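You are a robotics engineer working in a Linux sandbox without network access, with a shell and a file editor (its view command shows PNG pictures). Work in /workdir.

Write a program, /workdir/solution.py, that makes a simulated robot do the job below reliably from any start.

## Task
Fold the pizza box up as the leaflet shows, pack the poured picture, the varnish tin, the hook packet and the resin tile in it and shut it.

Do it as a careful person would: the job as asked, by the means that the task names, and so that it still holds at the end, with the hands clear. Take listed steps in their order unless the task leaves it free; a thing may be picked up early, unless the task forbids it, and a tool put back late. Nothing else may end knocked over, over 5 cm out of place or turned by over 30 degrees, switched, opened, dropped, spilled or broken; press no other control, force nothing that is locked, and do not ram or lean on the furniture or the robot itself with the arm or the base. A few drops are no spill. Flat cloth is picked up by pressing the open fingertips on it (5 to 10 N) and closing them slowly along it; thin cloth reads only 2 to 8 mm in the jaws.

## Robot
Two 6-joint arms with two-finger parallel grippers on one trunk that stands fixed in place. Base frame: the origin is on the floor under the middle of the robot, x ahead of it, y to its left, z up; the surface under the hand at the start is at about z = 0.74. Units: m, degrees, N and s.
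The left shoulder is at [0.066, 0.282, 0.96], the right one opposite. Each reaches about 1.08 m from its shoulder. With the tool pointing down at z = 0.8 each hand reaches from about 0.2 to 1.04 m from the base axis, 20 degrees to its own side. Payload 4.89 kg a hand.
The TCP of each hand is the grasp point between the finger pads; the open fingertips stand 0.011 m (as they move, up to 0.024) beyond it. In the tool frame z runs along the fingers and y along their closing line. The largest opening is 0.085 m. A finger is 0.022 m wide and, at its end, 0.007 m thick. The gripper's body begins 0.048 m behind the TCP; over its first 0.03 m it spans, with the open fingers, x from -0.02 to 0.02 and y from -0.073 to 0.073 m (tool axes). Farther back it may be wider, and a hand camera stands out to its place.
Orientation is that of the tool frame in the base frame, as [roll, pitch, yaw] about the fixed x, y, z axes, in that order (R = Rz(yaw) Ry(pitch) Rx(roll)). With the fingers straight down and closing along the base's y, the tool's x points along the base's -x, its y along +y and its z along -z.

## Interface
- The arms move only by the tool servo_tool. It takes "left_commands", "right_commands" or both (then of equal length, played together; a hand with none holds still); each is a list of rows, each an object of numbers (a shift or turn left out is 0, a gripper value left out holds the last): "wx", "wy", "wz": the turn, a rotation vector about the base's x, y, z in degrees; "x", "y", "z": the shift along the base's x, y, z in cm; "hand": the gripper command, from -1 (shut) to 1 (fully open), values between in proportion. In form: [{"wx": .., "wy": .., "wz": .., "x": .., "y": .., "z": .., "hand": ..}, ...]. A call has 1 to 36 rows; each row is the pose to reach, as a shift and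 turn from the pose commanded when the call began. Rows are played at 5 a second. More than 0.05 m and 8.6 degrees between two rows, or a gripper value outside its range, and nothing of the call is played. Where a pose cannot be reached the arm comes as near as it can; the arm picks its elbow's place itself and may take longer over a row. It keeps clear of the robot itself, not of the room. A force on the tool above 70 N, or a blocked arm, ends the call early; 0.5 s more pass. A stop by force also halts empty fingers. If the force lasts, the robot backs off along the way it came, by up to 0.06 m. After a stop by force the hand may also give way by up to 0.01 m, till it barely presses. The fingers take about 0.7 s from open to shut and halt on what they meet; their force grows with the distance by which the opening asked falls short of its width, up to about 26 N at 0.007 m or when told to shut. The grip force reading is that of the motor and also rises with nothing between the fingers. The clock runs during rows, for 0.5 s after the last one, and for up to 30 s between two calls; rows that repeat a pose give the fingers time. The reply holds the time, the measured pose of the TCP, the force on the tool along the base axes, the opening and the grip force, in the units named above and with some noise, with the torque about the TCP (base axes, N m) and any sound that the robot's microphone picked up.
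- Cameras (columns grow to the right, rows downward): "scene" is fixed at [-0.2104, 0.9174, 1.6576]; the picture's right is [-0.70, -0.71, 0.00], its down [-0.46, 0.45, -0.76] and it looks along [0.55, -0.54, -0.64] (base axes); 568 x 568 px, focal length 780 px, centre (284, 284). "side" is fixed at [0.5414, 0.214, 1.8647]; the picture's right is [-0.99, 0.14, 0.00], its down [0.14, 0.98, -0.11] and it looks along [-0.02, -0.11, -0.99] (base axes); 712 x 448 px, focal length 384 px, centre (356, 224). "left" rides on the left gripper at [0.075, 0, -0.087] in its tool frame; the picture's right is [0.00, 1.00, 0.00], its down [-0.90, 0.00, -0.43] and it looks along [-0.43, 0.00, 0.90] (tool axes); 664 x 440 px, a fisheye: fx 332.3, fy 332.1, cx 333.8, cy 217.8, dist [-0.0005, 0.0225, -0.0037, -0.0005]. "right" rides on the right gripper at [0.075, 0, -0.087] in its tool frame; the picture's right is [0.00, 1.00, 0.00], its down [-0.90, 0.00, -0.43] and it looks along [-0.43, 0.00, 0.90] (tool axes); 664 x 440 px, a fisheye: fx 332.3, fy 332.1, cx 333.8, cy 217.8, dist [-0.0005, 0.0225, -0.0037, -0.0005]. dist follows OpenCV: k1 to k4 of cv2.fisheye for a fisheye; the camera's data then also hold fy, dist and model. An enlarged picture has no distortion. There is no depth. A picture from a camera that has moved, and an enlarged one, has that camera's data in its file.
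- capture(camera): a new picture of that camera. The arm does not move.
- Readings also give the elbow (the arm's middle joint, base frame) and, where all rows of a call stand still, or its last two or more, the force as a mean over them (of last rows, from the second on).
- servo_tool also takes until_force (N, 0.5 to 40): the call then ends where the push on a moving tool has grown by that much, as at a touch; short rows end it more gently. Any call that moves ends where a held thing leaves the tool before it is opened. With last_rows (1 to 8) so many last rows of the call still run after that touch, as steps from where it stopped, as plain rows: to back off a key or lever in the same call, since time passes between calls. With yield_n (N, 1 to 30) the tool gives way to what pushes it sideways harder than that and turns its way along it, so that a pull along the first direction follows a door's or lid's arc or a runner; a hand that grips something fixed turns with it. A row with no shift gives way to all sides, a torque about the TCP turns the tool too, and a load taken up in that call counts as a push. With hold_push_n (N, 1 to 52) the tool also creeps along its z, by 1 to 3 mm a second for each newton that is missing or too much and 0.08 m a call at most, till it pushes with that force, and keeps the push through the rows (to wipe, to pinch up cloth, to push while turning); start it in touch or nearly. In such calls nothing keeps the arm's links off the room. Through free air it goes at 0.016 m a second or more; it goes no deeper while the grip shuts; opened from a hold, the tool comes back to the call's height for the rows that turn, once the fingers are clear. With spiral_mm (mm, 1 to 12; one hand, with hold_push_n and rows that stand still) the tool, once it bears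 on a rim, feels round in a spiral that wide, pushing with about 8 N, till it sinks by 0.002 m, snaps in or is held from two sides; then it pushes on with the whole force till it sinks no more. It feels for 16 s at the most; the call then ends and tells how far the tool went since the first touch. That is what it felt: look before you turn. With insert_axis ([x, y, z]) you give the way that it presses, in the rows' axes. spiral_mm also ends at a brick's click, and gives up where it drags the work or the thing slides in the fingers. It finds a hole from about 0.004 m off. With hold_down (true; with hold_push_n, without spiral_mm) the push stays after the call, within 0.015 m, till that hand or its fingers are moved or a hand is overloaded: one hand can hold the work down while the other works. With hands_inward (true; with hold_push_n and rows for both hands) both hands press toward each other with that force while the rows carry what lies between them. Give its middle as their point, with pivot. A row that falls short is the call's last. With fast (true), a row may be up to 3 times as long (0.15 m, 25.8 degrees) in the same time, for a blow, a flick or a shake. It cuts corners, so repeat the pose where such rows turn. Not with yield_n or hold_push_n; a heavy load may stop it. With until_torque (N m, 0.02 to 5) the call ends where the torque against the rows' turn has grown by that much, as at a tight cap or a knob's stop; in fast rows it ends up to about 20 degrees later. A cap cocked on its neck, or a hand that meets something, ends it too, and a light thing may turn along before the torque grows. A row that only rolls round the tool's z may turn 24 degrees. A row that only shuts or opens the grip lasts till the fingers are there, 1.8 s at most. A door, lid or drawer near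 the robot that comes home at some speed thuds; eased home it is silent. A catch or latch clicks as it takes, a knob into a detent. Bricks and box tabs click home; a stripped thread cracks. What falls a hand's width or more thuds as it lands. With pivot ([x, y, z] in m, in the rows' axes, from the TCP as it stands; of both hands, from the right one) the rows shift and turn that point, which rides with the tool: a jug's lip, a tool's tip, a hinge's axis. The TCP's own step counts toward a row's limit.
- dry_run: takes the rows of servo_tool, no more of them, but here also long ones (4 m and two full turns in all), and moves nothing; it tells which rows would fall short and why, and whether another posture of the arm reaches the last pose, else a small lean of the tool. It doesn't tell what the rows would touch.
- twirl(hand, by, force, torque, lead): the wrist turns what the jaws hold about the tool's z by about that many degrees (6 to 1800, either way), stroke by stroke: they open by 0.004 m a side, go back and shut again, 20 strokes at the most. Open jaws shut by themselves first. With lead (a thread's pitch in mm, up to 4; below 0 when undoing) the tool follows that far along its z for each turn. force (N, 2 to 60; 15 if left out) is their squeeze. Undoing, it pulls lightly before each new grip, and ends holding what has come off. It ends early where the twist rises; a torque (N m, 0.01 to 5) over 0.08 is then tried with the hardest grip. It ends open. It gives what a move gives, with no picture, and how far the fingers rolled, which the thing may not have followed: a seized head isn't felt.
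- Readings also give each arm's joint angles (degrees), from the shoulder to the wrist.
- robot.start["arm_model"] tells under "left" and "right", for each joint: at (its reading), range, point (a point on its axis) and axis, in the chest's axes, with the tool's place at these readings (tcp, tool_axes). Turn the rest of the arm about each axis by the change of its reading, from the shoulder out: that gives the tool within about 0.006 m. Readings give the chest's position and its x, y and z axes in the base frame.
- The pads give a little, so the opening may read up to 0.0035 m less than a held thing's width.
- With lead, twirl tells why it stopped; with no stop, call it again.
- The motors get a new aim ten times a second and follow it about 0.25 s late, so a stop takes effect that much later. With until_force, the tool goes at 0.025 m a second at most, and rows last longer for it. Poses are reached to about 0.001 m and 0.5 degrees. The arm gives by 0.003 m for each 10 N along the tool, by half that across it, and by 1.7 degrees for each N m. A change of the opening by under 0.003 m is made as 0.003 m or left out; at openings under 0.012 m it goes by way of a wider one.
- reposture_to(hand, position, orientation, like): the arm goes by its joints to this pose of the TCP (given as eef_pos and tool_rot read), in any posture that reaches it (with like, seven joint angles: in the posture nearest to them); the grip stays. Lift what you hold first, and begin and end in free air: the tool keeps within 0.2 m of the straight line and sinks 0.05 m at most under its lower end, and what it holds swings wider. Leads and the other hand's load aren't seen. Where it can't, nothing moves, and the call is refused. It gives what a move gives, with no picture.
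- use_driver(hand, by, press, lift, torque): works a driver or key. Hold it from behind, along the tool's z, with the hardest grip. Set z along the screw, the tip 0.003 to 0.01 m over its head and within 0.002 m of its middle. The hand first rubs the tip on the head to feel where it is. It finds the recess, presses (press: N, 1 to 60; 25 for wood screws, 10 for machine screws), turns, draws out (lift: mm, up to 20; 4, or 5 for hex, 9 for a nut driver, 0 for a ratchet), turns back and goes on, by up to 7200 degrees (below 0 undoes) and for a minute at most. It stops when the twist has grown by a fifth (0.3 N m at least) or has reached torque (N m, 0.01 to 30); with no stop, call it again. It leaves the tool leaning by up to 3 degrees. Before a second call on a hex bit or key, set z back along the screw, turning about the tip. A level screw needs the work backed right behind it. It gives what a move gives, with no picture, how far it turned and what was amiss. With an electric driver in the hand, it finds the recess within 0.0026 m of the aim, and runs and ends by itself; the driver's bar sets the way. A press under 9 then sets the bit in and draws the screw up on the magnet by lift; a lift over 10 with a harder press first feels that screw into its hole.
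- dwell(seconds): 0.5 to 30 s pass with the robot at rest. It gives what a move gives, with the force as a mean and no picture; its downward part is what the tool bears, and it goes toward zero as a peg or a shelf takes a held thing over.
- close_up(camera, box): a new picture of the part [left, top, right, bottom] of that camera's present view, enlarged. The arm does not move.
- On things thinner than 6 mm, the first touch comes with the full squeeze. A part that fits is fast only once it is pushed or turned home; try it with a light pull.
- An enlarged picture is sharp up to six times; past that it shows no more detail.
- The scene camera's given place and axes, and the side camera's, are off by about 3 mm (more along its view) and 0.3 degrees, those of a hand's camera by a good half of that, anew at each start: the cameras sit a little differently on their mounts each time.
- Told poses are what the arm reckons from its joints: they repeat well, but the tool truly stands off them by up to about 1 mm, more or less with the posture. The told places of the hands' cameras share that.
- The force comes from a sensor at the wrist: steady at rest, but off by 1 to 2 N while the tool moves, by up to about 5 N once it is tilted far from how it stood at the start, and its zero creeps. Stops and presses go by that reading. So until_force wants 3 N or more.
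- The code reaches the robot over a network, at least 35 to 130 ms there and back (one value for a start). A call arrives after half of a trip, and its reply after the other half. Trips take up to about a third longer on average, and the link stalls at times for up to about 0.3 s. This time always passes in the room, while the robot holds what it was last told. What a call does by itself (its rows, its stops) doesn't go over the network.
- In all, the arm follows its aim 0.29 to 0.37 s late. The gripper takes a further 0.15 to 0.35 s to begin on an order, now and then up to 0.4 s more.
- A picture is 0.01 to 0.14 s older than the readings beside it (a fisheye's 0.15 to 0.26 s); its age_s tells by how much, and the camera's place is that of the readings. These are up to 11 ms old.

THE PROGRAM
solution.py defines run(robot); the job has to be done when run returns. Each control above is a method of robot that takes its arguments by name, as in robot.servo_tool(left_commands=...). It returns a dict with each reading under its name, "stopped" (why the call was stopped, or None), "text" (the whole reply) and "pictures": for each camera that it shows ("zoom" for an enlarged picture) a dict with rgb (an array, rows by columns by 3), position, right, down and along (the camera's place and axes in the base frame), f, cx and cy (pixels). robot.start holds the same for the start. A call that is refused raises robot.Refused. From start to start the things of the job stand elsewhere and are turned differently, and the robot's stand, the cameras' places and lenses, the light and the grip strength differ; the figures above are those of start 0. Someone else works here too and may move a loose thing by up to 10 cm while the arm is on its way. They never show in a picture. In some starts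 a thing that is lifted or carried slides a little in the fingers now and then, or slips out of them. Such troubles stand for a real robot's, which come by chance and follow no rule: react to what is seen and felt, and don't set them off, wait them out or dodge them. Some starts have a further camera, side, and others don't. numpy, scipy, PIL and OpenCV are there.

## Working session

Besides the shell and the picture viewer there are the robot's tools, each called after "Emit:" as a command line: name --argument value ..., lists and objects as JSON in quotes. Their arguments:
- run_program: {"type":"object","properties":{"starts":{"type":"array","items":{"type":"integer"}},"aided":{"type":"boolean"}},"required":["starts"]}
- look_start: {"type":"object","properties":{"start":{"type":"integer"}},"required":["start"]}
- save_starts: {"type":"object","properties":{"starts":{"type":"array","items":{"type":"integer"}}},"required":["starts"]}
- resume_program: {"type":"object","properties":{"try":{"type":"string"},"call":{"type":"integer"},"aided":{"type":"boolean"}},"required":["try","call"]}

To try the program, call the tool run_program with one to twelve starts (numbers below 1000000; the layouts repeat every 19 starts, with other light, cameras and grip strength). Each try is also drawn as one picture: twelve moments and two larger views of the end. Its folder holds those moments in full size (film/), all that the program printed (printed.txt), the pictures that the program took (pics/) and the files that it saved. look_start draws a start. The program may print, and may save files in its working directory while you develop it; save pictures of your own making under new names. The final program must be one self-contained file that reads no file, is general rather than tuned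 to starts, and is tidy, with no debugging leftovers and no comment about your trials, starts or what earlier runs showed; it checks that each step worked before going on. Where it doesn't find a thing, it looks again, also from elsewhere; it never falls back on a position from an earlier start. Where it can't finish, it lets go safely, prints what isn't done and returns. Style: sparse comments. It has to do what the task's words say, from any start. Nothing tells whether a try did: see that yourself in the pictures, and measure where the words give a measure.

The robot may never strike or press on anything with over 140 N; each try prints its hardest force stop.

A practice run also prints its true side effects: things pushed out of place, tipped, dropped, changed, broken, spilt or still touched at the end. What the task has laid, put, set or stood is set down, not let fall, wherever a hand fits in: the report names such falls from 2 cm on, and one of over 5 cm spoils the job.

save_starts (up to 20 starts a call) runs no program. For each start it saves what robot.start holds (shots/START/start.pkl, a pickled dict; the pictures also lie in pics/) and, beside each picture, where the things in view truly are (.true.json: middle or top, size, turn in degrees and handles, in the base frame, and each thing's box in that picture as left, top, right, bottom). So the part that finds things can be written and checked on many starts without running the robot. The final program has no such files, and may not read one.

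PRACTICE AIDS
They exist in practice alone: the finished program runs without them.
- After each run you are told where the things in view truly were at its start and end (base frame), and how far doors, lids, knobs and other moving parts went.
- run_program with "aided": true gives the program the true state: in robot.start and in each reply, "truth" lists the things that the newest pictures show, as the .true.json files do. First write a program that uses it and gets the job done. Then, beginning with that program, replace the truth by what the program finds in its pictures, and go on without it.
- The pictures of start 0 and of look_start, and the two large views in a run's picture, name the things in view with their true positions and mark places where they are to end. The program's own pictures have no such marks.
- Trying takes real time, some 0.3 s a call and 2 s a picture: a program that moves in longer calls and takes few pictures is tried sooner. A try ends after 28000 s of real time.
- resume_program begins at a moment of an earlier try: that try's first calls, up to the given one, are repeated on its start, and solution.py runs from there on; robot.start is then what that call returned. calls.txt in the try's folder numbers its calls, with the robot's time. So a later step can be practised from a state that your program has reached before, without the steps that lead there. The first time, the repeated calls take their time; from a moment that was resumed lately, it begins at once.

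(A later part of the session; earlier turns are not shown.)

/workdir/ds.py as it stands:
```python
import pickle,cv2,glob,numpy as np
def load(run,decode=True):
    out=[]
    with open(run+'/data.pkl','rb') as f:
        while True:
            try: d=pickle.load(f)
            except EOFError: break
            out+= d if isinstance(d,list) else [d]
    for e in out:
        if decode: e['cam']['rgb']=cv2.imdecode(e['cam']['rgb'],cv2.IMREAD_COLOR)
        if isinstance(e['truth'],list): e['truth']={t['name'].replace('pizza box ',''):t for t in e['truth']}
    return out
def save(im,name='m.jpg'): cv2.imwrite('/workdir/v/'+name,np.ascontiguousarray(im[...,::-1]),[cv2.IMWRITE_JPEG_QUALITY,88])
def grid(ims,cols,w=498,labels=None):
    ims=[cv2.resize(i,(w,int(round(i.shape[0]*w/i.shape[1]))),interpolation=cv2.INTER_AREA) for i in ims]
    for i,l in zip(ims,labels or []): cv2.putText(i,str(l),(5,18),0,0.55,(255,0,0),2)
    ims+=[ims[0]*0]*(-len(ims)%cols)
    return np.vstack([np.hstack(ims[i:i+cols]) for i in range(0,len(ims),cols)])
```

```bash
cd /workdir && cmp solution.py old/solution_064.py && echo same; ls runs/064_start88; ls runs/064_start88/pics | tail -12; tail -5 runs/064_start88/calls.txt; cat runs/064_start88/printed.txt; grep -c . runs/064_start88/calls.txt; grep -il "left the tool" -r runs/064_start*/ --include=*.txt | head
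```

```text
same
calls.txt
film
film.png
pics
printed.txt
solution.py
398_left.json
398_left.png
399_right.json
399_right.png
426_left.json
426_left.png
427_right.json
427_right.png
433_left.json
433_left.png
434_right.json
434_right.png
382 866.3 s dwell
383 870.7 s servo_tool
384 870.8 s capture
385 871.0 s capture
386 875.5 s servo_tool
The box is folded, packed and shut.
386
```

View /workdir/runs/064_start88/film.png

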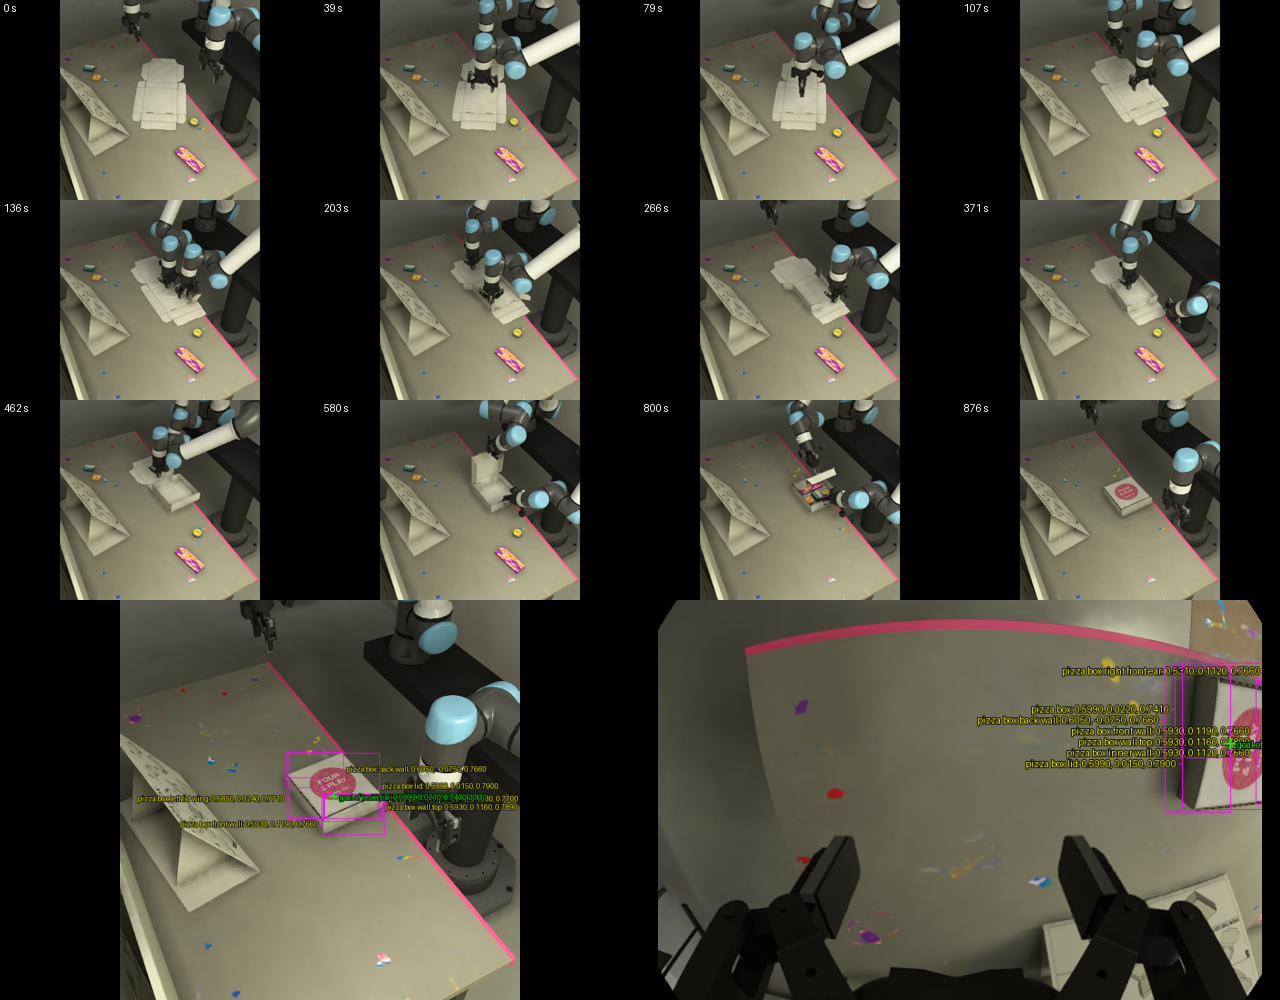

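```bash
cd /workdir && cat > t_end.py <<'EOF'
import sys,glob,os,json,cv2,numpy as np
from ds import grid,save
ims,labels=[],[]
for run in sorted(glob.glob('runs/%s_start*'%sys.argv[1]),key=lambda r:int(r.split('start')[1])):
    pics=sorted(glob.glob(run+'/pics/*.png'),key=lambda f:int(os.path.basename(f).split('_')[0]))
    cams=[json.load(open(f[:-4]+'.json')) for f in pics]
    pair=pics[-6:-4]
    pos=[np.array(c['position']) for c in cams[-6:-4]]
    f=pair[int(np.argmin([p[2] for p in pos]))]
    ims.append(cv2.imread(f)[...,::-1][20:340,130:540].copy()); labels.append(run.split('_')[1])
    calls=[l.split() for l in open(run+'/calls.txt')]
    # a seek = three looks by one hand whose cameras lie about 9 cm apart at one height
    P=[np.array(c['position']) for c in cams]; H=[f.split('_')[-1] for f in pics]
    seeks=[os.path.basename(pics[i]) for i in range(len(P)-2) if H[i]==H[i+1]==H[i+2] and abs(P[i+2][1]-P[i][1]-.14)<.004 and abs(P[i+1][1]-P[i][1]-.07)<.004]
    print(run,len(pics),'seeks',seeks)
save(grid(ims,5,w=320,labels=labels))
EOF
python3 t_end.py 064
```

```text
runs/064_start77 109 seeks []
runs/064_start79 109 seeks []
runs/064_start80 101 seeks ['309_right.png']
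runs/064_start82 102 seeks []
runs/064_start85 114 seeks ['306_left.png', '369_right.png']
runs/064_start87 103 seeks []
runs/064_start88 105 seeks []
runs/064_start89 107 seeks []
runs/064_start91 99 seeks []
runs/064_start100 99 seeks []
```

View /workdir/v/m.jpg

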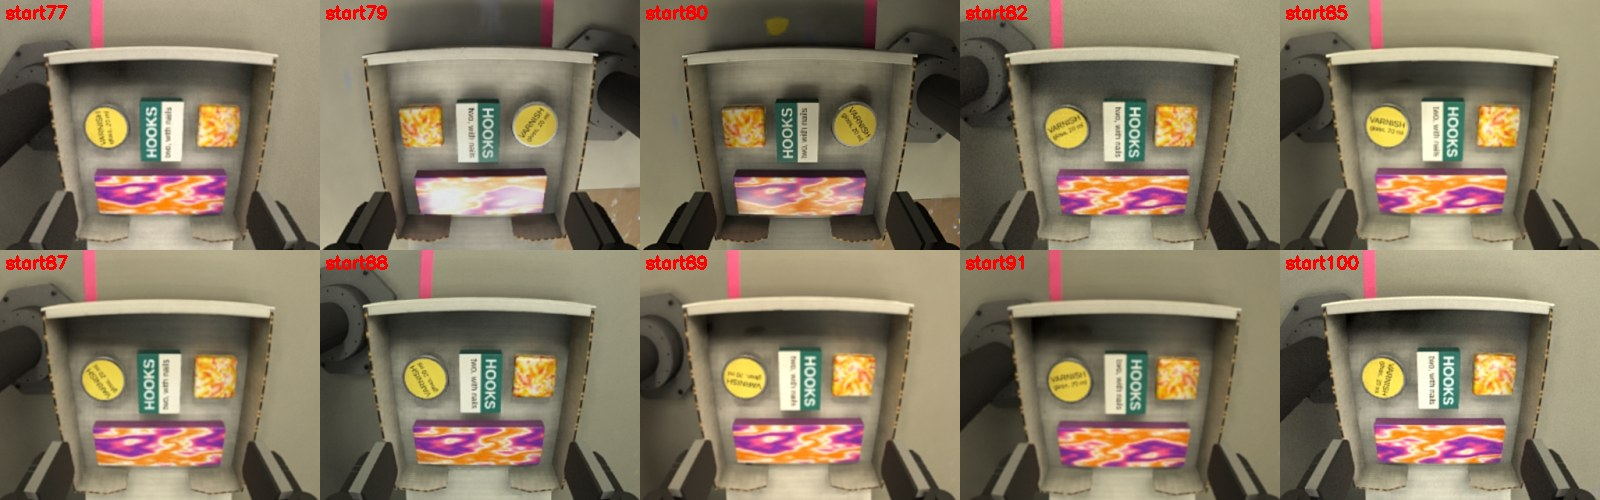

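```bash
cd /workdir; python3 - <<'EOF'
import glob,os,cv2
from ds import grid,save
ims,labels=[],[]
for run,n in (('80',309),('85',306),('85',369)):
    pics=sorted(glob.glob(f'runs/064_start{run}/pics/*.png'),key=lambda f:int(os.path.basename(f).split('_')[0]))
    i=[int(os.path.basename(f).split('_')[0]) for f in pics].index(n)
    for f in (pics[i-1],pics[i],pics[i+2],pics[i+3]):
        ims.append(cv2.imread(f)[...,::-1].copy()); labels.append(run+' '+os.path.basename(f))
save(grid(ims,4,w=340,labels=labels))
EOF
```

```text
(no output)
```

View /workdir/v/m.jpg

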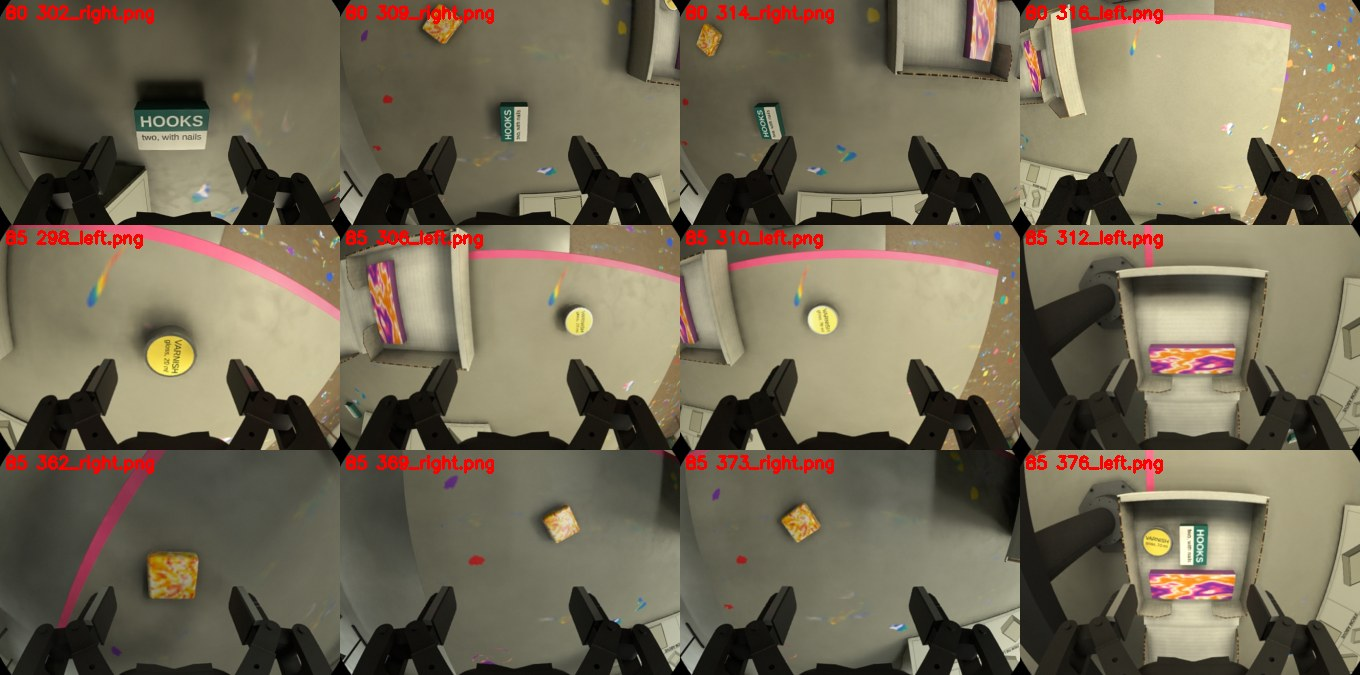

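```bash
cd /workdir; cmp solution.py old/solution_064.py
```

```text
(no output)
```

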